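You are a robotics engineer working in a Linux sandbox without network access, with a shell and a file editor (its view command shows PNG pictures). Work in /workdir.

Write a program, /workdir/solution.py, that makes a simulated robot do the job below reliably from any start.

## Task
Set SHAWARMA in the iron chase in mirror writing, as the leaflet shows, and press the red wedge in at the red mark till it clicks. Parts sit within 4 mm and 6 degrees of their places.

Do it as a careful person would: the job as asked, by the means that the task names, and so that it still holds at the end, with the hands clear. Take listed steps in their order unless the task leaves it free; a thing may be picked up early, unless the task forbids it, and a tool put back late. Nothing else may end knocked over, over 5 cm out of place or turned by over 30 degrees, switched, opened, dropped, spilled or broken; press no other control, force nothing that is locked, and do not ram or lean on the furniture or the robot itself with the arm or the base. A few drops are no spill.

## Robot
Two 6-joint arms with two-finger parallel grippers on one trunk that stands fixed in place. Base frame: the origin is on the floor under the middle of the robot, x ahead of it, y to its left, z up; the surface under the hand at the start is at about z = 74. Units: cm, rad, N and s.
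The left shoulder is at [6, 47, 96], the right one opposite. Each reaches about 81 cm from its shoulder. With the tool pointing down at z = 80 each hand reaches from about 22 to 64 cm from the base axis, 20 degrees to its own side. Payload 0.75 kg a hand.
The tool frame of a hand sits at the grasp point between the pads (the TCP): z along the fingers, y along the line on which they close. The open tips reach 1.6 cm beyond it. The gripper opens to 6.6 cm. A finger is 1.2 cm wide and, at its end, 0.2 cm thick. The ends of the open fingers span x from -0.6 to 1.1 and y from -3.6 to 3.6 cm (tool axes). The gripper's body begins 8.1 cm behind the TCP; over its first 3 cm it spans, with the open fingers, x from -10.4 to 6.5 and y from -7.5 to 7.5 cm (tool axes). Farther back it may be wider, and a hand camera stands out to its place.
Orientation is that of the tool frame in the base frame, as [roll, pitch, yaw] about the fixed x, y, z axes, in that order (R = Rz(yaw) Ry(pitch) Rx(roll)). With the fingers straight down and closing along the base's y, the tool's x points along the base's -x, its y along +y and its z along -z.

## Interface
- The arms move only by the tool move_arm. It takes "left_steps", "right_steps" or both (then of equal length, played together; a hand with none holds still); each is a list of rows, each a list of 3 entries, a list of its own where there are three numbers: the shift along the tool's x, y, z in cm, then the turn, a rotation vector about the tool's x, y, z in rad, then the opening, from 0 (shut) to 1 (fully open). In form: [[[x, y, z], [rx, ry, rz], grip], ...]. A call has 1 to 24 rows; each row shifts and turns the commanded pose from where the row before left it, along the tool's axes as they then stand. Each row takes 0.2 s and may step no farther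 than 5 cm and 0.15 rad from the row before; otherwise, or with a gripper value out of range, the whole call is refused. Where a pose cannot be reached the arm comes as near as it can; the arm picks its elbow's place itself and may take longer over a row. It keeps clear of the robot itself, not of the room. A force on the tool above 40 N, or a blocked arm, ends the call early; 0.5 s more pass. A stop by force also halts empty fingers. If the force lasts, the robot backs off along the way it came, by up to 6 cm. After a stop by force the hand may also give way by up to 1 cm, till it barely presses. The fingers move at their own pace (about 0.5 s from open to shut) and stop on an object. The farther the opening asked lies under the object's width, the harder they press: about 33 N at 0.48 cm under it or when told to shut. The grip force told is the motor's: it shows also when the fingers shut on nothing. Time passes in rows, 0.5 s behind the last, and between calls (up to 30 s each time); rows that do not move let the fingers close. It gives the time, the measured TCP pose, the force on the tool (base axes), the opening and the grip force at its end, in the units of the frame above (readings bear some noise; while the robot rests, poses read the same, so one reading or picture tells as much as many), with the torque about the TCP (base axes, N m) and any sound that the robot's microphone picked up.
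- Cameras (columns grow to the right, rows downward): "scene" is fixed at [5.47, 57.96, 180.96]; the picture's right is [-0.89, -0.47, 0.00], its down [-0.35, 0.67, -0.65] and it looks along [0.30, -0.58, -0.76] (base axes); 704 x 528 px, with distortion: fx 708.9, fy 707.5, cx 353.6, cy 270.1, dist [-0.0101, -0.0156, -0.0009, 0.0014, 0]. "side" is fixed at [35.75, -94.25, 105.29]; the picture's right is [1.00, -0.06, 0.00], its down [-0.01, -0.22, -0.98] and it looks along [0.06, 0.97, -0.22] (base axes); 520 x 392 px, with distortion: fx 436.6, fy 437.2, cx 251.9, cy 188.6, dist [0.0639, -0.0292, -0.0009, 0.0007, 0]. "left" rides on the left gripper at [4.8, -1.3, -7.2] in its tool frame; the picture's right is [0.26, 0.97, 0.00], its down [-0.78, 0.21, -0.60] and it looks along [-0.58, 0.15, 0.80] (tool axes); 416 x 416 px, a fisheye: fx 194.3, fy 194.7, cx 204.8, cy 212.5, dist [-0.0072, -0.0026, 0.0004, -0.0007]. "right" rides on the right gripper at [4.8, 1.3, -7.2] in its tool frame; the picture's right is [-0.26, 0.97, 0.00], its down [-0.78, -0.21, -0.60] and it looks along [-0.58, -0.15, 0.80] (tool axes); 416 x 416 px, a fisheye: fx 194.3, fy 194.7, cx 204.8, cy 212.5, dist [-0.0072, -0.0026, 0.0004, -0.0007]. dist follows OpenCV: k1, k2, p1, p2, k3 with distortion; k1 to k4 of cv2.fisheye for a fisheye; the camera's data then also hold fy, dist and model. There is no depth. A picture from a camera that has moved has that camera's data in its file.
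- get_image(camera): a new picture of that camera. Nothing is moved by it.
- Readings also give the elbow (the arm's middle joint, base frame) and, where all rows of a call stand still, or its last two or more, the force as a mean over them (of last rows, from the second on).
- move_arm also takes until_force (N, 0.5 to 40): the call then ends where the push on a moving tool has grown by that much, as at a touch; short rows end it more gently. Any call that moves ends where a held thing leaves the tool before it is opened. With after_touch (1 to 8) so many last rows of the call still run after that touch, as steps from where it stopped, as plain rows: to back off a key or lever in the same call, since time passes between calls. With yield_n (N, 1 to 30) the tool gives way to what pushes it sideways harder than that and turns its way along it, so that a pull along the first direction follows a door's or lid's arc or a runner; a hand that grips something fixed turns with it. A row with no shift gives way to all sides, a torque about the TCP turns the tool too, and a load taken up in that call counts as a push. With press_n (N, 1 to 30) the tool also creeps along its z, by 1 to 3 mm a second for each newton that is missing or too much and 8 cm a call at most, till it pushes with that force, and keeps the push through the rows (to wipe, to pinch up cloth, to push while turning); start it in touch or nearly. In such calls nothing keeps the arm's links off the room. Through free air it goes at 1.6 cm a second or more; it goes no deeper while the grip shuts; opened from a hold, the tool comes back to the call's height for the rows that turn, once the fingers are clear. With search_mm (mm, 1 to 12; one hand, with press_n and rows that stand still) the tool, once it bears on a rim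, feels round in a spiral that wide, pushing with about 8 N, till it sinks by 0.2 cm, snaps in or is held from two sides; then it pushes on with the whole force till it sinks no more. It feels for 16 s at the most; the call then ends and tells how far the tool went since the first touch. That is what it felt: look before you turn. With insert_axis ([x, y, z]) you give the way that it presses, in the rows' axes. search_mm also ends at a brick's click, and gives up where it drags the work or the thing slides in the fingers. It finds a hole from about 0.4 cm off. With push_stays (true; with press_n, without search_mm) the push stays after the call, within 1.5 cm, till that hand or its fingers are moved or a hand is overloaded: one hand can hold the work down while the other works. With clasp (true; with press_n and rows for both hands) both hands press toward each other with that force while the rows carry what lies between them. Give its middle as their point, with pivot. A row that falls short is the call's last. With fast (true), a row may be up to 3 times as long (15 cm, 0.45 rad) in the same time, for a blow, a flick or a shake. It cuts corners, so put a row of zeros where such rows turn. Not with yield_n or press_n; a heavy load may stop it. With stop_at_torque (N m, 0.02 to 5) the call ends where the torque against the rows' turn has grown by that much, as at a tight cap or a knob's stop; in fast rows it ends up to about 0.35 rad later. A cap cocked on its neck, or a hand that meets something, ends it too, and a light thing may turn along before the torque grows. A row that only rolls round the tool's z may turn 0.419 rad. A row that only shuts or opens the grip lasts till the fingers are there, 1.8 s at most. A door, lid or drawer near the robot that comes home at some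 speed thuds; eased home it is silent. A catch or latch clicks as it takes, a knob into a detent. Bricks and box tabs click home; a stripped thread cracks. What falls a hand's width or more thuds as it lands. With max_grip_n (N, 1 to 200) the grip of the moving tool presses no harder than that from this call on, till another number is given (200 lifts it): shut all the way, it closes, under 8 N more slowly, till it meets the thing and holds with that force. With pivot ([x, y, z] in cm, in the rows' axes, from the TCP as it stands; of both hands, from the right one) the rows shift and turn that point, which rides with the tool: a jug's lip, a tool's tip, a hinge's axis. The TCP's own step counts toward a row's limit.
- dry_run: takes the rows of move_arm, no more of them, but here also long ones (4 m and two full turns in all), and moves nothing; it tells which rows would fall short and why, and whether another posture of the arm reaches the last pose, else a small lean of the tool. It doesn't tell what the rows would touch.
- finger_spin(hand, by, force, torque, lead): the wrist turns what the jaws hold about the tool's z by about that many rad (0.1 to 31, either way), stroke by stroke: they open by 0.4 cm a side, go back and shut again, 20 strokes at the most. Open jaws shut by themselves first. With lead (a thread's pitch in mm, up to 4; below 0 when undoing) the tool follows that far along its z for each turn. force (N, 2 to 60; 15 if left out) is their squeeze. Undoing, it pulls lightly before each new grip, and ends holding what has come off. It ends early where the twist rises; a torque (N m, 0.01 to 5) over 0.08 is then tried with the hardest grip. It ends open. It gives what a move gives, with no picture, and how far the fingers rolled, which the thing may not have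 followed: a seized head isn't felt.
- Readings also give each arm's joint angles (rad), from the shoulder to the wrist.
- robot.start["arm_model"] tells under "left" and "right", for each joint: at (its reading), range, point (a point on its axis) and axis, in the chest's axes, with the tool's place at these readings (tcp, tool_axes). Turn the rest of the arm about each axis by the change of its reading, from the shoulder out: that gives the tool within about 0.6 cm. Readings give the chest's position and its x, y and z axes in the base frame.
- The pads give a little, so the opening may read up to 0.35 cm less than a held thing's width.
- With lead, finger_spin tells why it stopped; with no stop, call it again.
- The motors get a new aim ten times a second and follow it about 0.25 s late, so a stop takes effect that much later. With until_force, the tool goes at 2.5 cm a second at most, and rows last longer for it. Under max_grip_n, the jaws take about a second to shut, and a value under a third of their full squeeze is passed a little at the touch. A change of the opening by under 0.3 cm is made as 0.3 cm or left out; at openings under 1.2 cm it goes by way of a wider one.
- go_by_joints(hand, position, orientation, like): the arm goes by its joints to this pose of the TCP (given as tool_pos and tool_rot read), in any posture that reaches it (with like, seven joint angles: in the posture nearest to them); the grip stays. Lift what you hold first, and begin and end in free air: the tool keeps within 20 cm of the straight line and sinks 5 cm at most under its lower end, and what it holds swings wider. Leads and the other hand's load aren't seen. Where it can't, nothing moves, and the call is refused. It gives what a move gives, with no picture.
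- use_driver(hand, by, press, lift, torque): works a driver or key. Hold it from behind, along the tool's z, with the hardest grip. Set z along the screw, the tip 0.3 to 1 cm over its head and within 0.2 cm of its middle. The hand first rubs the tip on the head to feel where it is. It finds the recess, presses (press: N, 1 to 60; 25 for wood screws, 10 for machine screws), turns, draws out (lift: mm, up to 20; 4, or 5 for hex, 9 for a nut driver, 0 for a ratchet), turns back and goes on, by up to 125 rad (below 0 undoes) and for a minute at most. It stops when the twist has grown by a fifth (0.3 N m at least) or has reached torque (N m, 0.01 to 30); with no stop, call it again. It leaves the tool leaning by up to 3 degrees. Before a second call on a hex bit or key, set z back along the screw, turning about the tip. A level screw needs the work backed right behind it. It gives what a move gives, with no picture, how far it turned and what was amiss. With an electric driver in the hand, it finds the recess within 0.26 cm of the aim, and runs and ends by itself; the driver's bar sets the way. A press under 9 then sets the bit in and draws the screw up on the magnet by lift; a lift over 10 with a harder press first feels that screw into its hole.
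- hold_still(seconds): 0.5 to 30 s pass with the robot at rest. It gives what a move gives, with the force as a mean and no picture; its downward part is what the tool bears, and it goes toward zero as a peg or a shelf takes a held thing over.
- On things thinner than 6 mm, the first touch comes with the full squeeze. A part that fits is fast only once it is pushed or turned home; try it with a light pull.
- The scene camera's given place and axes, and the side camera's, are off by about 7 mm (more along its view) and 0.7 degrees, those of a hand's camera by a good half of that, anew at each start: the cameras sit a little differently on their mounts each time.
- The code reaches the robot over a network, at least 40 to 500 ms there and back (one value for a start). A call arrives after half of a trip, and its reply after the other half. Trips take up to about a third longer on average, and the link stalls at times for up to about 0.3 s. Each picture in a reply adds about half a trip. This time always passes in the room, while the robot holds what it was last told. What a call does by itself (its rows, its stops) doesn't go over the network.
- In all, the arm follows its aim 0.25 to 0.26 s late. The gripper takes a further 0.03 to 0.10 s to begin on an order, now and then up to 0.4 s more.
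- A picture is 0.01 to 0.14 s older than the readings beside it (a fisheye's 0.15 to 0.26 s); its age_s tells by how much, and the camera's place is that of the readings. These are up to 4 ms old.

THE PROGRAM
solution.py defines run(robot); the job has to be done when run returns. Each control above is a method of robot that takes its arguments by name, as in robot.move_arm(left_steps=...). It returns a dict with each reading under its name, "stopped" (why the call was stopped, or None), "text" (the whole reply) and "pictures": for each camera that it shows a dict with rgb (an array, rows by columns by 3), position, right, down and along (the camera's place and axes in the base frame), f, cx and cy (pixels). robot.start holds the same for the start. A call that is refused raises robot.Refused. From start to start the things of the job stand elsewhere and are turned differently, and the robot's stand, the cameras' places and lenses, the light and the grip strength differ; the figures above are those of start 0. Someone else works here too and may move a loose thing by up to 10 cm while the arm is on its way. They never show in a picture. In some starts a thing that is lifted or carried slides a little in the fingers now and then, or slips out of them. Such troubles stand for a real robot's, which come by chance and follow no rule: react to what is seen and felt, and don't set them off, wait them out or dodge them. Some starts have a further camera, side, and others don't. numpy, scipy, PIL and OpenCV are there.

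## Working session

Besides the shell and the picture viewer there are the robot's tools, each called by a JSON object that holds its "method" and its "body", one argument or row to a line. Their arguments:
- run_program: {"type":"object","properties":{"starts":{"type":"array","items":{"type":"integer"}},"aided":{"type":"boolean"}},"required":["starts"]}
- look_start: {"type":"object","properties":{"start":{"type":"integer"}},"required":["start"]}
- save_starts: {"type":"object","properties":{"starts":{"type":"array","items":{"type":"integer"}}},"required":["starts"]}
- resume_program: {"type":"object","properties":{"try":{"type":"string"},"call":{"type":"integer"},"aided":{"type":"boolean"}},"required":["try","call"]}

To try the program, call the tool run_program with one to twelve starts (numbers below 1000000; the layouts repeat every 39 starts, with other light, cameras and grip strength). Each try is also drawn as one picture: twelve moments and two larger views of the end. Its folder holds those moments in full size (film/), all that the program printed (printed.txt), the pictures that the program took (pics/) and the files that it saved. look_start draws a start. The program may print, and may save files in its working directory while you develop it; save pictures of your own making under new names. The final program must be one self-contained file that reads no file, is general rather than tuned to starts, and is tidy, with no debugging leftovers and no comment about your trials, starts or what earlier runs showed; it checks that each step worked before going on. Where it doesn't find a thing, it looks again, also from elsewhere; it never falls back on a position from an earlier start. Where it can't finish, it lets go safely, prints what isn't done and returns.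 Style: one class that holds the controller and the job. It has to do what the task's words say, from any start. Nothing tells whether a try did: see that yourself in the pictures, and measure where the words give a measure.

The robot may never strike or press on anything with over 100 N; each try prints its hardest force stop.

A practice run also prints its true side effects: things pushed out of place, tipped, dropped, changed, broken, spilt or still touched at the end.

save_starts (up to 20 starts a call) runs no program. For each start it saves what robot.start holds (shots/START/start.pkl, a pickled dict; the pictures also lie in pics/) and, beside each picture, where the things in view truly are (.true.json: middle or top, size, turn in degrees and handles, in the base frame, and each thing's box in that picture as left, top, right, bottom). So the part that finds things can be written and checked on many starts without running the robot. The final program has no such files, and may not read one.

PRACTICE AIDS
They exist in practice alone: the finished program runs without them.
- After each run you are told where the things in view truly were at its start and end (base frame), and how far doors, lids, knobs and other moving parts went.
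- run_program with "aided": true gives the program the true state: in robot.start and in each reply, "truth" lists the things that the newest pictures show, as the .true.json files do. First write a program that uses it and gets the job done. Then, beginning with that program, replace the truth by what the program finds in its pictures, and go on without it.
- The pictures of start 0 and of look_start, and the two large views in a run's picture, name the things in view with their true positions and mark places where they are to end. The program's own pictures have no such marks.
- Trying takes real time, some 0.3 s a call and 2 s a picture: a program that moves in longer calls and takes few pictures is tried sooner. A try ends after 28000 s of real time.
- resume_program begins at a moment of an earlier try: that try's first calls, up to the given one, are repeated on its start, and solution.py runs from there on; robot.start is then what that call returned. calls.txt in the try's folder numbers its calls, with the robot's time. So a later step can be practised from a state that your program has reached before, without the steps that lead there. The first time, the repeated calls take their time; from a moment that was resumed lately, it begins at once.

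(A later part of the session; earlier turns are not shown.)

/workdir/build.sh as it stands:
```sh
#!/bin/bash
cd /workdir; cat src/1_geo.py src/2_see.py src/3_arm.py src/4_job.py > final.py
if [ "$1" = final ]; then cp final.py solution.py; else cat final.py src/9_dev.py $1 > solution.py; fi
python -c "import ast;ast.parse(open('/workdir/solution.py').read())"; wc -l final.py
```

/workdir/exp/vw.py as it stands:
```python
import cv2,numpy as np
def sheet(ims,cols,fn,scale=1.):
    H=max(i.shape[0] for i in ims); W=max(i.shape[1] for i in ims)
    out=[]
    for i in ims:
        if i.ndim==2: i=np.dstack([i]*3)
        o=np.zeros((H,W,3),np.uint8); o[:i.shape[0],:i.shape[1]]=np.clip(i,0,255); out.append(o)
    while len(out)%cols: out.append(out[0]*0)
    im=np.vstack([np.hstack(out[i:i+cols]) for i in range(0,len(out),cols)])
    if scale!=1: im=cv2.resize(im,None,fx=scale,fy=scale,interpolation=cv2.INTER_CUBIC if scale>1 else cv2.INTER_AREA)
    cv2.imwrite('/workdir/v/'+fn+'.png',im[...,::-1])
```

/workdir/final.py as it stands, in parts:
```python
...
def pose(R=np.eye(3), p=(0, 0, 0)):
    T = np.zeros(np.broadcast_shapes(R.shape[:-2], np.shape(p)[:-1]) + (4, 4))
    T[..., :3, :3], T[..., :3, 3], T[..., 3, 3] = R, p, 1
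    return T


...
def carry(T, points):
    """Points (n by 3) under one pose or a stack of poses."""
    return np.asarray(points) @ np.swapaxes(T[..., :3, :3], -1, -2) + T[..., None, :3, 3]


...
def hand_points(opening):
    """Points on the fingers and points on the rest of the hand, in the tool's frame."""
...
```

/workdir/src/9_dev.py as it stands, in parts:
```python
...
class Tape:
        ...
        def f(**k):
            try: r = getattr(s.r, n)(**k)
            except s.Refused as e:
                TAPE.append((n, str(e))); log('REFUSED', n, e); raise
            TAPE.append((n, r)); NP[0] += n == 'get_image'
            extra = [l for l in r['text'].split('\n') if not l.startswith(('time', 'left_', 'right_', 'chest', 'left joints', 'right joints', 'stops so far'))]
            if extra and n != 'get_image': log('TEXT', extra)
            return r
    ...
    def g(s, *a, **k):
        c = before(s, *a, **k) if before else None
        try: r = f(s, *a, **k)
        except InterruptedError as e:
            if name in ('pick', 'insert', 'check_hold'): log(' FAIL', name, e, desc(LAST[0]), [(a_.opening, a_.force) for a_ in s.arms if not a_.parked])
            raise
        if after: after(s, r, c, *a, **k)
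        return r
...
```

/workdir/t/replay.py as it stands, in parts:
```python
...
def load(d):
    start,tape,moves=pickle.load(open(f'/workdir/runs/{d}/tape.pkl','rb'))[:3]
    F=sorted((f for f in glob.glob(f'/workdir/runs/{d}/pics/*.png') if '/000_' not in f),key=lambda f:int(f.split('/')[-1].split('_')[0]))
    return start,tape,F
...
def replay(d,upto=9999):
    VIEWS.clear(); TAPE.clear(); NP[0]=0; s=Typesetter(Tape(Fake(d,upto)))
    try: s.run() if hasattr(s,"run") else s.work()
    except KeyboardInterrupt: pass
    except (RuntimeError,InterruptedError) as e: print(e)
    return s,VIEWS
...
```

{"method": "run_program", "body": {
  "starts": [2,6,10,14,31,36],
  "aided": true
}}

```text
start 2: the program ran to its end; ended at 591 s after 238 calls; force stops 0; side effects: none; picture: runs/016_start2/film.png
truly, at the start (base frame, cm): letter s block middle [53.5, 4.2, 76.3], turned 24.0 degrees; letter h block middle [35.1, -14.2, 76.3], turned -116.0 degrees; letter a block middle [46.5, -36.5, 75.3], turned 165.0 degrees; letter w block middle [58.5, -6.2, 76.0], turned -114.0 degrees; letter a block middle [37.7, 23.5, 76.3], turned 174.0 degrees; letter r block middle [52.6, -30.7, 76.3], turned -76.0 degrees; letter m block middle [42.2, -26.3, 76.3], turned -170.0 degrees; letter a block middle [38.5, 16.3, 76.3], turned -100.0 degrees; red wedge middle [50.8, -12.9, 77.1], turned -96.0 degrees; letter e block middle [30.5, -3.0, 76.3], turned -85.0 degrees; iron chase middle [43.5, -3.0, 76.3], turned -90.0 degrees; type kit board middle [40.5, -3.0, 74.6], turned -90.0 degrees; letter n block middle [48.0, 23.0, 76.3], turned -97.0 degrees
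truly, at the end (base frame, cm): letter s block middle [43.5, -13.4, 77.5], turned 90.0 degrees; letter h block middle [43.4, -11.2, 77.5], turned -90.0 degrees; letter a block middle [43.5, -8.7, 77.5], turned -90.0 degrees; letter w block middle [43.5, -5.7, 77.5], turned -90.0 degrees; letter a block middle [43.5, 5.2, 77.5], turned -91.0 degrees; letter r block middle [43.5, -0.3, 77.5], turned -90.0 degrees; letter m block middle [43.5, 2.3, 77.5], turned -90.0 degrees; letter a block middle [43.5, -2.7, 77.5], turned -90.0 degrees; red wedge middle [43.5, 7.5, 78.3], turned -89.0 degrees; iron chase middle [43.5, -3.1, 76.3], turned -90.0 degrees; type kit board middle [40.5, -3.0, 74.6], turned -90.0 degrees; letter n block middle [48.0, 23.0, 76.3], turned -97.0 degrees; letter e block middle [30.5, -3.0, 76.3], turned -85.0 degrees; type leaflet middle [76.4, 7.6, 87.3], turned -86.0 degrees
truly, parts that move: order carton right bottom flap turns from 90 (shut) to 0 (open) degrees: -0 at the start, -0 to -0 on the way, -0 at the end; order carton right wall turns from 90 (shut) to 0 (open) degrees: 2 at the start, 2 to 2 on the way, 2 at the end
 in work
    self.lock()
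    ~~~~~~~~~^^
  File "solution.py", line 1307, in lock
    self.press(arm, tools[lean])
    ~~~~~~~~~~^^^^^^^^^^^^^^^^^^
  File "solution.py", line 1254, in press
    return clicked
           ^^^^^^^
NameError: name 'clicked' is not defined. Did you mean: 'self.clicked'?

start 6: the program ran to its end; ended at 869 s after 352 calls; force stops 0; side effects: none; picture: runs/016_start6/film.png
truly, at the start (base frame, cm): letter s block middle [59.6, 14.6, 76.3], turned -150.0 degrees; letter h block middle [33.0, 13.0, 76.3], turned -102.0 degrees; letter a block middle [31.1, -23.7, 76.3], turned 10.0 degrees; letter w block middle [63.7, -6.8, 75.9], turned 45.0 degrees; letter a block middle [50.9, 30.3, 75.3], turned 16.0 degrees; letter r block middle [46.6, -19.7, 76.3], turned 6.0 degrees; letter m block middle [38.0, -27.1, 76.3], turned -85.0 degrees; letter a block middle [44.0, 14.1, 76.3], turned 127.0 degrees; red wedge middle [55.6, -20.8, 77.1], turned -23.0 degrees; letter e block middle [35.5, -3.0, 76.3], turned -85.0 degrees; type kit board middle [45.5, -3.0, 74.6], turned -90.0 degrees; iron chase middle [48.5, -3.0, 76.3], turned -90.0 degrees; letter n block middle [53.0, 23.0, 76.3], turned -97.0 degrees
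truly, at the end (base frame, cm): letter s block middle [48.5, -13.4, 77.5], turned 90.0 degrees; letter h block middle [48.4, -11.2, 77.5], turned -90.0 degrees; letter a block middle [48.5, -8.7, 77.5], turned -90.0 degrees; letter w block middle [48.5, -5.7, 77.5], turned -90.0 degrees; letter a block middle [48.5, 5.1, 77.5], turned -90.0 degrees; letter r block middle [48.5, -0.3, 77.5], turned -90.0 degrees; letter m block middle [48.5, 2.3, 77.5], turned -90.0 degrees; letter a block middle [48.5, -2.7, 77.5], turned -90.0 degrees; red wedge middle [48.5, 7.5, 78.3], turned 89.0 degrees; iron chase middle [48.5, -3.0, 76.3], turned -90.0 degrees; type kit board middle [45.5, -3.0, 74.6], turned -90.0 degrees; letter n block middle [53.0, 23.0, 76.3], turned -97.0 degrees; letter e block middle [35.5, -3.0, 76.3], turned -85.0 degrees; type leaflet middle [82.4, -8.8, 87.3], turned -92.0 degrees
truly, parts that move: order carton right bottom flap turns from 90 (shut) to 0 (open) degrees: -0 at the start, -0 to -0 on the way, -0 at the end; order carton right wall turns from 90 (shut) to 0 (open) degrees: 2 at the start, 2 to 2 on the way, 2 at the end
While setting the S: the S is not where it was
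While setting the H: the H does not sit well
 in work
    self.lock()
    ~~~~~~~~~^^
  File "solution.py", line 1307, in lock
    self.press(arm, tools[lean])
    ~~~~~~~~~~^^^^^^^^^^^^^^^^^^
  File "solution.py", line 1254, in press
    return clicked
           ^^^^^^^
NameError: name 'clicked' is not defined. Did you mean: 'self.clicked'?

start 10: the program ran to its end; ended at 665 s after 265 calls; force stops 1, the hardest at 40 N; side effects: none; picture: runs/016_start10/film.png
truly, at the start (base frame, cm): letter s block middle [27.3, 26.9, 76.3], turned 137.0 degrees; letter h block middle [31.2, 20.4, 76.3], turned -178.0 degrees; letter a block middle [58.4, -24.1, 76.0], turned -85.0 degrees; letter w block middle [52.5, -8.1, 76.3], turned -124.0 degrees; letter a block middle [35.5, -7.0, 76.3], turned -20.0 degrees; letter r block middle [37.9, -19.9, 76.3], turned -161.0 degrees; letter m block middle [52.2, 10.2, 76.3], turned 15.0 degrees; letter a block middle [25.6, 5.5, 76.3], turned -3.0 degrees; red wedge middle [55.1, -0.3, 77.1], turned 167.0 degrees; letter e block middle [30.5, 2.0, 76.3], turned -85.0 degrees; iron chase middle [43.5, 2.0, 76.3], turned -90.0 degrees; type kit board middle [40.5, 2.0, 74.6], turned -90.0 degrees; letter n block middle [48.0, 28.0, 76.3], turned -97.0 degrees
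truly, at the end (base frame, cm): letter s block middle [43.6, -8.4, 77.5], turned -90.0 degrees; letter h block middle [43.5, -6.2, 77.5], turned 90.0 degrees; letter a block middle [43.5, -3.7, 77.5], turned -90.0 degrees; letter w block middle [43.5, -0.7, 77.5], turned -90.0 degrees; letter a block middle [43.5, 2.3, 77.5], turned -90.0 degrees; letter r block middle [43.5, 4.7, 77.5], turned -90.0 degrees; letter m block middle [43.6, 7.3, 77.5], turned -90.0 degrees; letter a block middle [43.6, 10.1, 77.5], turned -90.0 degrees; red wedge middle [43.5, 12.4, 78.3], turned 89.0 degrees; iron chase middle [43.5, 1.9, 76.3], turned -90.0 degrees; type kit board middle [40.5, 2.0, 74.6], turned -90.0 degrees; letter n block middle [48.0, 28.0, 76.3], turned -97.0 degrees; letter e block middle [30.5, 2.0, 76.3], turned -85.0 degrees; type leaflet middle [71.4, 14.8, 87.3], turned -90.0 degrees
While setting the H: the H is not where it was
While setting the H: stopped in row 7 (left hand): the force on the tool passed its limit at 40 N (the readings are from after the stop); the commanded pose is now the measured one
 in work
    self.lock()
    ~~~~~~~~~^^
  File "solution.py", line 1307, in lock
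    self.press(arm, tools[lean])
    ~~~~~~~~~~^^^^^^^^^^^^^^^^^^
  File "solution.py", line 1254, in press
    return clicked
           ^^^^^^^
NameError: name 'clicked' is not defined. Did you mean: 'self.clicked'?

start 14: the program ran to its end; ended at 784 s after 308 calls; force stops 0; side effects: none; picture: runs/016_start14/film.png
truly, at the start (base frame, cm): letter s block middle [46.3, 29.0, 75.9], turned -180.0 degrees; letter h block middle [53.4, 8.0, 76.3], turned -47.0 degrees; letter a block middle [26.9, -17.3, 76.3], turned 157.0 degrees; letter w block middle [33.3, 27.7, 76.3], turned 35.0 degrees; letter a block middle [54.0, -14.1, 76.3], turned -81.0 degrees; letter r block middle [25.1, -2.3, 76.3], turned 173.0 degrees; letter m block middle [40.4, -36.1, 75.7], turned -131.0 degrees; letter a block middle [35.4, -20.1, 76.3], turned 38.0 degrees; red wedge middle [45.1, -31.1, 77.1], turned 175.0 degrees; letter e block middle [30.5, -3.0, 76.3], turned -85.0 degrees; iron chase middle [43.5, -3.0, 76.3], turned -90.0 degrees; type kit board middle [40.5, -3.0, 74.6], turned -90.0 degrees; letter n block middle [48.0, 23.0, 76.3], turned -97.0 degrees; type leaflet middle [76.4, 9.0, 87.3], turned -92.0 degrees
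truly, at the end (base frame, cm): letter s block middle [43.6, -13.4, 77.5], turned -90.0 degrees; letter h block middle [43.5, -11.2, 77.5], turned 90.0 degrees; letter a block middle [43.5, 5.2, 77.5], turned -91.0 degrees; letter w block middle [43.5, -5.7, 77.5], turned -90.0 degrees; letter a block middle [43.5, -8.7, 77.5], turned -90.0 degrees; letter r block middle [43.5, -0.3, 77.5], turned -90.0 degrees; letter m block middle [43.6, 2.3, 77.5], turned -90.0 degrees; letter a block middle [43.5, -2.7, 77.5], turned -90.0 degrees; red wedge middle [43.5, 7.5, 78.3], turned 90.0 degrees; iron chase middle [43.5, -3.0, 76.3], turned -90.0 degrees; type kit board middle [40.5, -3.0, 74.6], turned -90.0 degrees; letter n block middle [48.0, 23.0, 76.3], turned -97.0 degrees; letter e block middle [30.5, -3.0, 76.3], turned -85.0 degrees; type leaflet middle [76.4, 9.0, 87.3], turned -92.0 degrees
truly, parts that move: order carton right bottom flap turns from 90 (shut) to 0 (open) degrees: -0 at the start, -0 to -0 on the way, -0 at the end; order carton right wall turns from 90 (shut) to 0 (open) degrees: 2 at the start, 2 to 2 on the way, 2 at the end
While setting the A: the A does not sit well
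While setting the M: the M does not sit well
 in work
    self.lock()
    ~~~~~~~~~^^
  File "solution.py", line 1307, in lock
    self.press(arm, tools[lean])
    ~~~~~~~~~~^^^^^^^^^^^^^^^^^^
  File "solution.py", line 1254, in press
    return clicked
           ^^^^^^^
NameError: name 'clicked' is not defined. Did you mean: 'self.clicked'?

start 31: the program ran to its end; ended at 869 s after 387 calls; force stops 1, the hardest at 40 N; side effects: none; picture: runs/016_start31/film.png
truly, at the start (base frame, cm): letter s block middle [35.9, 13.9, 76.3], turned -164.0 degrees; letter h block middle [22.9, -10.1, 76.3], turned 39.0 degrees; letter a block middle [47.2, -26.9, 76.3], turned -37.0 degrees; letter w block middle [49.1, 10.1, 76.3], turned 23.0 degrees; letter a block middle [53.5, -8.8, 76.0], turned -66.0 degrees; letter r block middle [49.0, -16.6, 76.3], turned -179.0 degrees; letter m block middle [31.7, -29.9, 76.3], turned -63.0 degrees; letter a block middle [19.8, 2.5, 76.3], turned -64.0 degrees; red wedge middle [42.0, -38.2, 74.8], turned 96.0 degrees; iron chase middle [38.5, -3.0, 76.3], turned -90.0 degrees; type kit board middle [35.5, -3.0, 74.6], turned -90.0 degrees; letter e block middle [25.5, -3.0, 76.3], turned -85.0 degrees; letter n block middle [43.0, 23.0, 76.3], turned -97.0 degrees; type leaflet middle [69.7, -7.7, 87.3], turned -83.0 degrees
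truly, at the end (base frame, cm): letter s block middle [38.5, -13.4, 77.5], turned 90.0 degrees; letter h block middle [38.5, -11.2, 77.5], turned 90.0 degrees; letter a block middle [38.5, 5.1, 77.5], turned -90.0 degrees; letter w block middle [38.5, -5.7, 77.5], turned -90.0 degrees; letter a block middle [38.5, -8.7, 77.5], turned -90.0 degrees; letter r block middle [38.5, -0.3, 77.5], turned -90.0 degrees; letter m block middle [38.5, 2.3, 77.5], turned -90.0 degrees; letter a block middle [38.5, -2.7, 77.5], turned -90.0 degrees; red wedge middle [38.5, 7.2, 78.3], turned 90.0 degrees; iron chase middle [38.5, -3.0, 76.3], turned -90.0 degrees; type kit board middle [35.5, -3.0, 74.6], turned -90.0 degrees; letter n block middle [43.0, 23.0, 76.3], turned -97.0 degrees; letter e block middle [25.5, -3.0, 76.3], turned -85.0 degrees; type leaflet middle [69.7, -7.7, 87.3], turned -83.0 degrees
truly, parts that move: order carton right wall turns from 90 (shut) to 0 (open) degrees: 2 at the start, 2 to 2 on the way, 2 at the end; order carton right bottom flap turns from 90 (shut) to 0 (open) degrees: -0 at the start, -0 to -0 on the way, -0 at the end; order carton right top flap turns from 90 (shut) to 0 (open) degrees: -0 at the start, -0 to -0 on the way, -0 at the end
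While setting the S: stopped in row 9 (left hand): the force on the tool passed its limit at 40 N (the readings are from after the stop); the commanded pose is now the measured one
While setting the A: the fingers have missed the A
While setting the A: the fingers have missed the A
While setting the A: stopped in row 2 (left hand): the arm was blocked (hand on the robot's body); the commanded pose is now the measured one
While setting the A: the fingers have missed the A
While setting the A: the fingers have missed the A
While setting the R: the R does not sit well
 in work
    self.lock()
    ~~~~~~~~~^^
  File "solution.py", line 1307, in lock
    self.press(arm, tools[lean])
    ~~~~~~~~~~^^^^^^^^^^^^^^^^^^
  File "solution.py", line 1254, in press
    return clicked
           ^^^^^^^
NameError: name 'clicked' is not defined. Did you mean: 'self.clicked'?

start 36: the program ran to its end; ended at 572 s after 245 calls; force stops 0; side effects: none; picture: runs/016_start36/film.png
truly, at the start (base frame, cm): letter s block middle [51.3, 6.8, 76.3], turned -121.0 degrees; letter h block middle [42.9, -37.6, 75.2], turned -162.0 degrees; letter a block middle [52.3, -3.7, 76.3], turned 126.0 degrees; letter w block middle [21.3, 12.3, 76.3], turned 7.0 degrees; letter a block middle [31.3, 16.2, 76.3], turned 103.0 degrees; letter r block middle [23.4, -8.6, 76.3], turned 163.0 degrees; letter m block middle [31.2, -17.8, 76.3], turned 32.0 degrees; letter a block middle [49.3, 18.8, 76.3], turned -103.0 degrees; red wedge middle [48.9, -31.4, 77.1], turned -167.0 degrees; iron chase middle [38.5, -3.0, 76.3], turned -90.0 degrees; type kit board middle [35.5, -3.0, 74.6], turned -90.0 degrees; letter e block middle [25.5, -3.0, 76.3], turned -85.0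 degrees; letter n block middle [43.0, 23.0, 76.3], turned -97.0 degrees; type leaflet middle [68.8, -5.6, 87.3], turned -95.0 degrees
truly, at the end (base frame, cm): letter s block middle [38.5, -13.4, 77.5], turned -90.0 degrees; letter h block middle [38.5, -11.2, 77.5], turned 90.0 degrees; letter a block middle [38.5, -8.7, 77.5], turned -90.0 degrees; letter w block middle [38.5, -5.7, 77.5], turned -90.0 degrees; letter a block middle [38.5, -2.7, 77.5], turned -90.0 degrees; letter r block middle [38.5, -0.3, 77.5], turned -90.0 degrees; letter m block middle [38.5, 2.3, 77.5], turned -90.0 degrees; letter a block middle [38.5, 5.1, 77.5], turned -90.0 degrees; red wedge middle [38.5, 7.5, 78.3], turned -90.0 degrees; iron chase middle [38.5, -3.0, 76.3], turned -90.0 degrees; type kit board middle [35.5, -3.0, 74.6], turned -90.0 degrees; letter n block middle [43.0, 23.0, 76.3], turned -97.0 degrees; letter e block middle [25.5, -3.0, 76.3], turned -85.0 degrees; type leaflet middle [68.8, -5.6, 87.3], turned -95.0 degrees
truly, parts that move: order carton right wall turns from 90 (shut) to 0 (open) degrees: 2 at the start, 2 to 2 on the way, 2 at the end; order carton right bottom flap turns from 90 (shut) to 0 (open) degrees: -0 at the start, -0 to -0 on the way, -0 at the end
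 in work
    self.lock()
    ~~~~~~~~~^^
  File "solution.py", line 1307, in lock
    self.press(arm, tools[lean])
    ~~~~~~~~~~^^^^^^^^^^^^^^^^^^
  File "solution.py", line 1254, in press
    return clicked
           ^^^^^^^
NameError: name 'clicked' is not defined. Did you mean: 'self.clicked'?
```

```bash
cd /workdir && sed -i '/^        return clicked$/d' src/4_job.py && cat > t/lint.py <<'E'
import dis,builtins,types,re
src=open('/workdir/final.py').read(); g={}; code=compile(src,'f','exec'); exec(code,g); used=set(); attrs=set()
def walk(c):
    for i in dis.get_instructions(c):
        if i.opname in('LOAD_GLOBAL','LOAD_NAME'):
            used.add(i.argval)
            if i.argval not in g and not hasattr(builtins,i.argval): print('UNDEFINED',i.argval,c.co_name)
        if i.opname in('LOAD_ATTR','LOAD_METHOD'): attrs.add(i.argval)
    for k in c.co_consts:
        if isinstance(k,types.CodeType): walk(k)
walk(code)
u=[n for n in g if n not in used and not n.startswith('__') and n!='run']+[n for n in vars(g['Typesetter']) if n not in attrs and not n.startswith('__')]+[n for n in vars(g['new_arm']('l',1)) if n not in attrs]
if u: print('unused',u)
L=[i+1 for i,l in enumerate(src.split('\n')) if len(l)>125]
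if L: print('long',L)
E
echo 'python t/lint.py' >> build.sh; ./build.sh; for s in 10 31 6 14; do echo == $s; grep -B5 -A3 "FAIL" runs/016_start$s/log.txt | grep -v "  reg \|notice gone \[\] new \[\]" | cut -c1-215; done
```

```text
1359 final.py
unused ['least_squares', 'force']
long [436, 857, 1072, 1232]
== 10
[35|12]   hold True [ 0.09 -0.01  0.08  0.    0.02  0.  ] 0.96 at [ 0.23 -9.65  5.77] [ 6.8 -7.  -0.2]
[41|13]   letgo at [  0.01 -10.4    2.59] [-4.8  8.9  5.3] -> S@[  0.02 -10.27   2.55] yaw90 t2 s0.97/1.00 NF seat [ -0.   -10.36   2.27] chase [-0.01  0.01]
[41|13] PLAN H H@[-12.27  18.44   1.08] yaw3 t0 s0.95/0.84 left span 3.6 back 0.15 roll 0.0 tilt 30 reach 44.4   0.1s
[44|14]  notice gone [] new ['H@[-6.98 18.95  1.08] yaw169 t0 s0.98/0.93']
[44|14]  FAIL pick the H is not where it was H@[-12.27  18.44   1.08] yaw3 t0 s-0.40/0.00 NF [(6.59, array([-1.1,  1.7,  0. ]))]
[46|14] PLAN H H@[-6.98 18.95  1.08] yaw169 t0 s0.98/0.93 left span 3.6 back 0.15 roll 0.0 tilt 30 reach 49.8   0.0s
[52|16]  pick None H@[-7.01 18.94  1.16] yaw169 t0 s0.97/0.99 NF moved [-0.03 -0.02  0.08] miss [-0.06 -0.02 -0.05] 3.49
[55|17]   hold True [-0.07  0.   -0.01 -0.    0.07  0.  ] 0.98 at [-0.1  -7.2   5.79] [-5.9  6.5 -1. ]
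[58|17] TEXT ['stopped in row 7 (left hand): the force on the tool passed its limit at 40 N (the readings are from after the stop); the commanded pose is now the measured one']
[58|17]  FAIL insert stopped in row 7 (left hand): the force on the tool passed its limit at 40 N (the readings are from after the stop); the commanded pose is now the measured one H@[-0.1  -7.2   5.79] yaw-90 t4 s0
[62|18]   hold True [ 0.3  -0.   -0.11  0.   -0.27 -0.  ] 0.98 at [-16.14 -12.3    3.94] [-0.9  0.9 -0.3]
[67|19]   letgo at [-16.21 -12.21   1.33] [-5.6  8.3 -1.6] -> H@[-16.14 -12.09   1.11] yaw-120 t0 s0.97/1.00 seat [-0.   -8.17  2.27] chase [-0. -0.]
[67|19] PLAN H H@[-16.14 -12.09   1.08] yaw-120 t0 s0.97/1.00 right span 3.6 back 0.15 roll 0.0 tilt 5 reach 45.0   0.1s
== 31
[33|11] EXAMINE S@[-2.83 17.05  1.19] yaw16 t16 s0.97/0.99 NF -> ['S@[-2.62 16.92  1.08] yaw16 t0 s0.96/0.80 X']
[33|11] PLAN S S@[-2.62 16.92  1.08] yaw16 t0 s0.96/0.80 X left span 3.6 back 0.15 roll 0.0 tilt 40 reach 53.2   0.1s
[39|13]  pick None S@[-2.71 16.94  1.18] yaw16 t0 s0.95/1.00 NF moved [-0.09  0.02  0.11] miss [-0.07  0.06  0.07] 3.48
[42|14]   hold True [ 0.11 -0.01 -0.05  0.    0.02  0.  ] 0.95 at [ 0.26 -9.43  5.43] [  7.5 -10.7  -0.2]
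[44|14] TEXT ['stopped in row 9 (left hand): the force on the tool passed its limit at 40 N (the readings are from after the stop); the commanded pose is now the measured one']
[44|14]  FAIL insert stopped in row 9 (left hand): the force on the tool passed its limit at 40 N (the readings are from after the stop); the commanded pose is now the measured one S@[ 0.25 -9.42  5.43] yaw90 t1 s0.
[48|15]   hold True [-0.14 -0.   -0.11  0.    0.11  0.  ] 0.94 at [-8.15 -3.97  3.92] [-4.   5.2 -0.2]
[53|16]   letgo at [-7.97 -4.21  1.28] [ 1.6 -0.8 -0.6] -> S@[-7.97 -4.13  1.08] yaw90 t0 s0.94/1.00 seat [ -0.01 -10.36   2.27] chase [-0.    0.01]
[53|16] PLAN S S@[-7.97 -4.13  1.08] yaw90 t0 s0.94/1.00 right span 3.6 back 0.15 roll 0.0 tilt 0 reach 47.1   0.0s
--
[149|38] PLAN A A@[-18.73   5.54   1.08] yaw-64 t0 s0.96/0.89 left span 2.6 back 0.15 roll 0.0 tilt 25 reach 46.6 rest [-12.    -7.56   2.8 ] 0.2s
[154|39] TEXT ["left hand out of reach, approached as far as the arm can: row 2 (row 2: the arm would meet the robot's body; short by 0.6 cm and 0.0 rad)"]
[156|40] TEXT ["left hand out of reach, approached as far as the arm can: row 5 (row 5: the arm would meet the robot's body; short by 0.6 cm and 0.0 rad)"]
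[157|40] TEXT ["left hand out of reach, approached as far as the arm can: row 1 (row 1: the arm would meet the robot's body; short by 1.3 cm and 0.035 rad)"]
[158|40] TEXT ["left hand out of reach, approached as far as the arm can: row 1 (row 1: the arm would meet the robot's body; short by 1.4 cm and 0.052 rad)"]
[159|40]  FAIL pick the fingers have missed the A A@[-18.77   5.53   1.06] yaw-65 t0 s0.96/0.95 [(4.78, array([-1. ,  1. ,  1.5]))]
[160|40] TEXT ["left hand out of reach, approached as far as the arm can: row 1 (row 1: the arm would meet the robot's body; short by 1.1 cm and 0.0 rad)"]
[166|42]  notice gone [] new ['A@[-18.73   5.54   1.08] yaw-65 t0 s0.97/0.84']
[166|42] PLAN A A@[-18.73   5.54   1.08] yaw-65 t0 s0.97/0.84 left span 2.6 back 0.15 roll 0.0 tilt 25 reach 46.6 rest [-12.    -7.56   2.8 ] 0.2s
[170|43] TEXT ["left hand out of reach, approached as far as the arm can: row 1 (row 1: the arm would meet the robot's body; short by 0.4 cm and 0.0 rad)"]
[173|44] TEXT ["left hand out of reach, approached as far as the arm can: row 1 (row 1: the arm would meet the robot's body; short by 0.4 cm and 0.017 rad)"]
[174|44] TEXT ["left hand out of reach, approached as far as the arm can: row 1 (row 1: the arm would meet the robot's body; short by 1.4 cm and 0.052 rad)"]
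[175|44]  FAIL pick the fingers have missed the A A@[-18.76   5.59   1.04] yaw-64 t0 s0.96/0.94 [(4.78, array([ 1.8, -3. , -5.1]))]
[176|44] TEXT ["stopped in row 2 (left hand): the arm was blocked (hand on the robot's body); the commanded pose is now the measured one"]
[183|46]  notice gone [] new ['A@[-18.75   5.48   1.08] yaw-65 t0 s0.97/0.85']
[183|46] PLAN A A@[-18.75   5.48   1.08] yaw-65 t0 s0.97/0.85 left span 2.6 back 0.15 roll 0.0 tilt 30 reach 46.8 rest [-12.    -6.84   2.43] 0.2s
[184|46] TEXT ["left hand out of reach, approached as far as the arm can: row 11 (row 11: the arm would meet the robot's body; short by 0.9 cm and 0.017 rad)"]
[186|47] TEXT ["left hand out of reach, approached as far as the arm can: row 1 (row 1: the arm would meet the robot's body; short by 1.3 cm and 0.035 rad)"]
[191|48]  FAIL pick the fingers have missed the A A@[-18.75   5.54   1.14] yaw-64 t0 s0.97/1.00 [(4.78, array([-1.9,  2.7, -2.4]))]
[199|51]  notice gone [] new ['A@[-18.75   5.53   1.08] yaw-64 t0 s0.98/0.80']
[199|51] PLAN A A@[-18.75   5.53   1.08] yaw-64 t0 s0.98/0.80 left span 2.6 back 0.15 roll 0.0 tilt 25 reach 46.5 rest [-12.    -7.56   2.8 ] 0.2s
[201|51] TEXT ["left hand out of reach, approached as far as the arm can: row 4 (row 4: the arm would meet the robot's body; short by 0.4 cm and 0.07 rad)"]
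[203|52] TEXT ["left hand out of reach, approached as far as the arm can: row 1 (row 1: the arm would meet the robot's body; short by 0.5 cm and 0.122 rad)"]
[208|53]  FAIL pick the fingers have missed the A A@[-18.75   5.53   1.07] yaw-64 t0 s0.97/0.92 [(4.78, array([ 3.3, -6.7, -0.6]))]
[213|54]  notice gone [] new ['wide block@[-0.73 -1.73  3.51] yaw-176 t99 s1.01/0.91 NF']
[221|56] EXAMINE wide block@[-0.73 -1.73  3.51] yaw-176 t99 s1.01/0.91 NF -> []
[224|57]  notice gone [] new ['A@[-18.75   5.53   1.08] yaw-64 t0 s0.97/0.86']
--
[267|67] PLAN R R@[ 10.6  -13.67   1.08] yaw-179 t0 s0.93/0.87 right span 3.6 back 0.15 roll 0.0 tilt 10 reach 49.4   0.1s
[274|69]  pick None R@[ 10.44 -13.61   1.11] yaw-179 t0 s0.98/0.93 moved [-0.16  0.06  0.04] miss [-0.04  0.06 -0.04] 3.48
[278|70]   hold True [-0.03  0.   -0.15 -0.   -0.02  0.  ] 0.96 at [-0.07  3.58  5.43] [ 1.6  3.9 -0.2]
[285|71]   letgo at [-0.09  2.66  2.39] [6.3 9.7 0.5] -> R@[-0.05  2.65  2.55] yaw-90 t5 s0.95/0.99 NF seat [-0.    2.71  2.27] chase [-0.   -0.02]
[285|71]  FAIL insert the R does not sit well R@[-0.05  2.65  2.55] yaw-90 t5 s0.95/0.99 NF [(6.58, array([ 0.5, -0.4, -1.3]))]
[289|72]  notice gone [] new ['R@[0.01 2.73 2.28] yaw-89 t0 s0.95/0.73']
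[289|72] PLAN R R@[0.01 2.73 2.28] yaw-89 t0 s0.95/0.73 left span 3.6 back 0.15 roll 0.0 tilt 10 reach 54.6   0.0s
[298|74]  pick None R@[-0.04  2.71  2.37] yaw-90 t0 s0.97/0.99 moved [-0.04 -0.02  0.09] miss [-0.04  0.02 -0.07] 3.48
== 6
     A@[-17.58 -20.44   0.82] yaw10 t13 s0.97/0.98 NF 
     M@[-10.49 -24.13   1.08] yaw-85 t0 s0.94/0.87
[25|9] PLAN S S@[11.17 17.64  1.08] yaw-150 t0 s0.94/0.95 left span 2.0 back 0.15 roll 0.0 tilt 25 reach 55.1 rest [-16.22  -7.62   2.8 ] 0.2s
[29|10]  FAIL pick the S is not where it was S@[11.12 18.05  1.07] yaw-152 t0 s-0.06/0.02 [(6.61, array([ 2.9, -0.3,  0.1]))]
[33|11]  notice gone [] new ['S@[ 3.21 20.75  1.08] yaw35 t0 s0.96/0.98', 'wide block@[ 2.44 33.63 -0.48] yaw101 t97 s1.11/1.00 NF', 'middling block@[15.44 -4.38  0.34] yaw-146 t93 s0.96/0.86 NF']
[33|11] PLAN S S@[ 3.21 20.75  1.08] yaw35 t0 s0.96/0.98 left span 3.6 back 0.15 roll 0.0 tilt 0 reach 54.1 rest [-16.     8.33   2.83] 0.1s
--
[76|21] EXAMINE H@[-15.56  16.3    0.88] yaw78 t10 s0.94/0.97 NF -> ['H@[-15.52  16.02   1.08] yaw78 t0 s0.94/0.77 X']
[76|21] PLAN H H@[-15.52  16.02   1.08] yaw78 t0 s0.94/0.77 X right span 3.6 back 0.15 roll 0.0 tilt 30 reach 55.4   0.1s
[85|23]  pick None H@[-15.52  15.95   1.11] yaw78 t0 s0.97/0.98 moved [-0.   -0.07  0.03] miss [ 0.01 -0.03  0.16] 3.5
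[88|24]   hold True [ 0.13 -0.   -0.12  0.   -0.11 -0.  ] 0.96 at [-0.14 -7.26  5.43] [-7.1 -5.  -2.5]
[95|25]   letgo at [-0.   -8.06  2.4 ] [ 6.8  7.6 -0.6] -> H@[-0.02 -8.06  2.42] yaw90 t5 s0.97/0.99 NF seat [ 0.01 -8.19  2.27] chase [ 0.01 -0.02]
[95|25]  FAIL insert the H does not sit well H@[-0.02 -8.06  2.42] yaw90 t5 s0.97/0.99 NF [(6.58, array([ 6.1,  4.5, -1.8]))]
[106|27] EXAMINE wide block@[ 2.44 33.63 -0.48] yaw101 t97 s1.11/1.00 NF -> ['A@[ 2.43 33.29  0.1 ] yaw-100 t90 s0.95/0.92 X']
[116|29] EXAMINE middling block@[15.44 -4.38  0.34] yaw-146 t93 s0.96/0.86 NF -> ['W@[15.25 -3.78  0.85] yaw45 t22 s0.95/0.85 NF X']
== 14
[136|35]   letgo at [-0.   -2.72  2.45] [-11.8  14.8   4.4] -> W@[-0.   -2.57  2.35] yaw-90 t0 s0.93/0.80 seat [ 0.   -2.68  2.27] chase [ 0.   -0.01]
[136|35] PLAN A A@[ -8.08 -17.16   1.08] yaw38 t0 s0.95/0.94 right span 3.6 back 0.15 roll 0.0 tilt 10 reach 43.7   0.0s
[144|37]  pick None A@[ -8.15 -17.09   1.14] yaw38 t0 s0.99/0.98 moved [-0.08  0.07  0.06] miss [-0.04  0.04 -0.03] 3.48
[147|38]   hold True [ 0.05  0.    0.09  0.   -0.01 -0.  ] 0.97 at [-0.11  1.01  5.75] [-1.7 -2.5 -0.3]
[154|39]   letgo at [-0.03  0.3   2.43] [7.5 9.3 0.6] -> A@[-0.04  0.22  2.43] yaw-90 t5 s0.97/0.99 NF seat [0.   0.31 2.27] chase [ 0.   -0.02]
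[154|39]  FAIL insert the A does not sit well A@[-0.04  0.22  2.43] yaw-90 t5 s0.97/0.99 NF [(6.59, array([ 0.4, -0.7, -1.6]))]
[158|40]  notice gone [] new ['A@[0.01 0.35 2.28] yaw-91 t0 s0.97/0.76']
[158|40] PLAN A A@[0.01 0.35 2.28] yaw-91 t0 s0.97/0.76 right span 3.6 back 0.15 roll 0.0 tilt 10 reach 54.9   0.0s
[165|42]  pick None A@[-0.03  0.29  2.38] yaw-90 t0 s0.98/0.97 moved [-0.04 -0.05  0.1 ] miss [0.14 0.05 0.09] 3.48
--
[200|50] EXAMINE M@[ -2.97 -33.24   0.38] yaw-131 t19 s0.90/0.81 NF -> ['M@[ -3.13 -33.16   0.49] yaw-132 t17 s0.91/0.84 NF X']
[200|50] PLAN M M@[ -3.13 -33.16   0.49] yaw-132 t17 s0.91/0.84 NF X right span 3.6 back 0.15 roll 0.0 tilt 35 reach 29.0   0.1s
[207|52]  pick None M@[ -3.13 -33.2    0.57] yaw-131 t19 s0.96/0.92 NF moved [-0.01 -0.04  0.08] miss [0.1  0.09 0.05] 3.51
[210|53]   hold True [ 0.14  0.   -0.03  0.    0.01  0.  ] 0.95 at [-0.1   6.03  5.61] [-4.3 -4.  -0.9]
[216|54]   letgo at [0.02 5.28 2.48] [-9.1 -8.3 -1.2] -> M@[-0.11  5.41  2.42] yaw-90 t7 s0.98/0.99 NF seat [0.   5.29 2.27] chase [-0.   -0.04]
[216|54]  FAIL insert the M does not sit well M@[-0.11  5.41  2.42] yaw-90 t7 s0.98/0.99 NF [(6.59, array([-3.6, -4.1, -2.6]))]
[220|55]  notice gone [] new ['M@[0.02 5.34 2.28] yaw-90 t0 s0.96/0.83']
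[220|55] PLAN M M@[0.02 5.34 2.28] yaw-90 t0 s0.96/0.83 left span 3.6 back 0.15 roll 0.0 tilt 10 reach 55.5   0.0s
[229|57]  pick None M@[-0.02  5.32  2.37] yaw-89 t0 s0.97/0.98 moved [-0.04 -0.03  0.1 ] miss [ 0.05 -0.02 -0.  ] 3.48
```

```bash
cd /workdir && cat > t/d4.py <<'E'
exec(open('t/replay.py').read())
start,tape,F=load('016_start31')
for c in (154,156,157,158,160,170,173,174,175,176,184,186,201,203):
    r=tape[c-1][1]; T=pose(Rotation.from_euler('xyz',r['left_tool_rot']).as_matrix(),r['left_tool_pos'])
    P=carry(T,np.vstack(hand_points(4.8))); P=P[P[:,0]<20]; P=P[np.argsort(P[:,2]-100*(P[:,0]<18.5))]
    print(c,T[:3,3],'x',T[:3,0],'z',T[:3,2],P[:2].round(1).tolist(),r['left_ft_force'])
for run,cs in (('016_start10',(55,56,57,58,59)),('016_start31',(42,43,44,45))):
  start,tape,F=load(run)
  for c in cs:
    r=tape[c-1][1]; print(run,c,tape[c-1][0],r['left_tool_pos'],r['left_ft_force'],r['left_joint angles'],[(t['name'][7],t['centre'],t['tilt'],t['yaw']) for t in r.get('truth',[]) if t['name'][:8] in('letter s','letter h')])
E
python t/d4.py; grep -n "sweep" runs/016_start{10,31}/log.txt | head -4; sed -n '/CHECKROW 8/,$p' runs/016_start31/log.txt | grep -v "  reg \|^  \|^Tr\|^$"| tail -17 | cut -c1-200; grep -h "heard" runs/016*/log.txt
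```

```text
154 [20.36  3.42 82.26] x [ 0.81  0.43 -0.39] z [-0.38 -0.12 -0.92] [[18.5, 5.5, 81.0], [18.4, 5.8, 82.2]] [1.3, -1.5, 3.3]
156 [19.99  3.93 79.9 ] x [ 0.81  0.45 -0.39] z [-0.39 -0.1  -0.91] [[18.2, 5.8, 78.7], [18.1, 6.0, 78.7]] [1.5, -2.4, 4.4]
157 [19.91  3.99 79.82] x [ 0.8   0.45 -0.39] z [-0.4  -0.1  -0.91] [[18.1, 5.9, 78.7], [18.0, 6.1, 78.7]] [2.5, -3.2, 2.2]
158 [19.9   4.01 79.8 ] x [ 0.8   0.45 -0.39] z [-0.4  -0.1  -0.91] [[18.1, 5.9, 78.6], [18.0, 6.1, 78.7]] [1.2, -3.3, 1.5]
160 [19.6   4.79 80.7 ] x [ 0.79  0.47 -0.39] z [-0.41 -0.06 -0.91] [[18.4, 7.4, 79.3], [17.7, 6.7, 79.6]] [4.4, -5.4, -6.9]
170 [20.21  3.47 82.48] x [ 0.82  0.43 -0.39] z [-0.38 -0.11 -0.92] [[18.4, 5.4, 81.3], [18.3, 5.6, 81.3]] [-3.9, 6.4, 1.3]
173 [19.61  4.35 79.45] x [ 0.8   0.44 -0.39] z [-0.4  -0.08 -0.91] [[18.5, 6.9, 78.0], [17.8, 6.3, 78.3]] [1.2, -1.8, -3.7]
174 [19.6   4.37 79.46] x [ 0.8   0.45 -0.39] z [-0.4  -0.08 -0.91] [[18.5, 6.9, 78.0], [17.8, 6.3, 78.3]] [2.6, -5.2, -5.3]
175 [19.72  4.42 79.52] x [ 0.8   0.45 -0.4 ] z [-0.41 -0.08 -0.91] [[17.9, 6.4, 78.4], [17.8, 6.6, 78.4]] [1.8, -3.0, -5.1]
176 [19.72  4.57 79.71] x [ 0.8   0.45 -0.39] z [-0.41 -0.07 -0.91] [[17.9, 6.5, 78.6], [17.8, 6.7, 78.6]] [-2.6, 4.3, 2.5]
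184 [20.66  3.51 82.7 ] x [-0.77 -0.42  0.47] z [-0.45 -0.16 -0.88] [[18.2, 5.0, 81.8], [18.1, 5.2, 81.8]] [2.9, -6.5, 0.3]
186 [20.66  3.51 82.69] x [-0.77 -0.42  0.47] z [-0.45 -0.16 -0.88] [[18.2, 5.0, 81.8], [18.1, 5.2, 81.8]] [0.1, -1.4, 0.4]
201 [20.93  5.   83.65] x [ 0.61  0.73 -0.3 ] z [-0.34 -0.1  -0.93] [[18.4, 6.5, 82.7], [18.3, 6.6, 83.9]] [-4.6, 9.1, 1.3]
203 [20.93  4.95 83.67] x [ 0.61  0.73 -0.3 ] z [-0.34 -0.1  -0.93] [[18.4, 6.4, 82.7], [18.3, 6.5, 83.9]] [-2.7, 6.6, 2.6]
[361|90]   hold True [ 0.24  0.   -0.17 -0.   -0.16 -0.  ] 0.99 at [-0.13 10.67  5.56] [-0.5 -0.4 -2.2]
[366|91]   letgo at [-0.06 10.58  2.83] [1.5 2.1 1.5] -> wedge@[-0.07 10.38  2.32] yaw91 t0 s0.98/0.88 seat [-0.01 10.52  2.27] chase [ 0.01 -0.  ]
[375|92] press 4 [ 0.02 -0.03  0.26] [1.4, -1.41, 4.27] [ 0.  0. -1.] False
[376|92] press 6 [ 0.03 -0.06  0.26] [-1.04, 2.98, 7.12] [ 0.  0. -1.] False
[377|92] press 8 [ 0.02 -0.05  0.24] [4.74, -4.34, 12.32] [ 0.  0. -1.] False
[378|92] press 10 [ 0.03 -0.04  0.24] [-0.98, 2.39, 13.2] [ 0.  0. -1.] False
[379|92] press 12 [-0.01  0.    0.16] [1.47, -0.7, 16.26] [ 0.  0. -1.] False
[380|92] press 14 [-0.   -0.02  0.15] [4.85, -5.16, 19.6] [ 0.  0. -1.] False
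[381|92] press 16 [-0.   -0.02  0.15] [0.8, 1.4, 21.5] [ 0.  0. -1.] False
[382|92] press 18 [-0.   -0.02  0.15] [1.78, -0.4, 24.59] [ 0.  0. -1.] False
[383|92] press 20 [-0.   -0.02  0.16] [-5.48, 8.18, 24.8] [ 0.  0. -1.] False
[384|92] press 22 [ 0.01 -0.01  0.16] [-5.74, 8.9, 26.71] [ 0.  0. -1.] False
[385|92] press 24 [ 0.02 -0.01  0.15] [6.11, -5.61, 35.5] [ 0.  0. -1.] False
[386|92] press 24 [-0.05 -0.05  0.16] None [ 0.  0. -1.] False
[387|92] Traceback (most recent call last):
NameError: name 'clicked' is not defined. Did you mean: 'self.clicked'?
[387|92] END cpu 33 real 498
[263|66] TEXT ['heard: snap']
[306|74] TEXT ['heard: snap']
[236|58] TEXT ['heard: snap']
[243|60] TEXT ['heard: snap']
[351|84] TEXT ['heard: snap']Traceback (most recent call last):
  File "/workdir/t/d4.py", line 10, in <module>
    r=tape[c-1][1]; print(run,c,tape[c-1][0],r['left_tool_pos'],r['left_ft_force'],r['left_joint angles'],[(t['name'][7],t['centre'],t['tilt'],t['yaw']) for t in r.get('truth',[]) if t['name'][:8] in('letter s','letter h')])
                                             ~^^^^^^^^^^^^^^^^^
KeyError: 'left_tool_pos'
```

```bash
cd /workdir && python - <<'E'
import cv2,glob,numpy as np
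F=sorted(glob.glob('runs/016_start31/film/*'));print([f.split('/')[-1] for f in F])
a=cv2.imread(F[5]); b=cv2.imread('start0/pics/000_side.png'); h=480
cv2.imwrite('v/s.png',np.hstack([cv2.resize(i,(int(i.shape[1]*h/i.shape[0]),h)) for i in (a,b)]))
E
```

```text
['00_0s.png', '01_27s.png', '02_74s.png', '03_97s.png', '04_148s.png', '05_189s.png', '06_271s.png', '07_343s.png', '08_480s.png', '09_596s.png', '10_786s.png', '11_869s.png']
```

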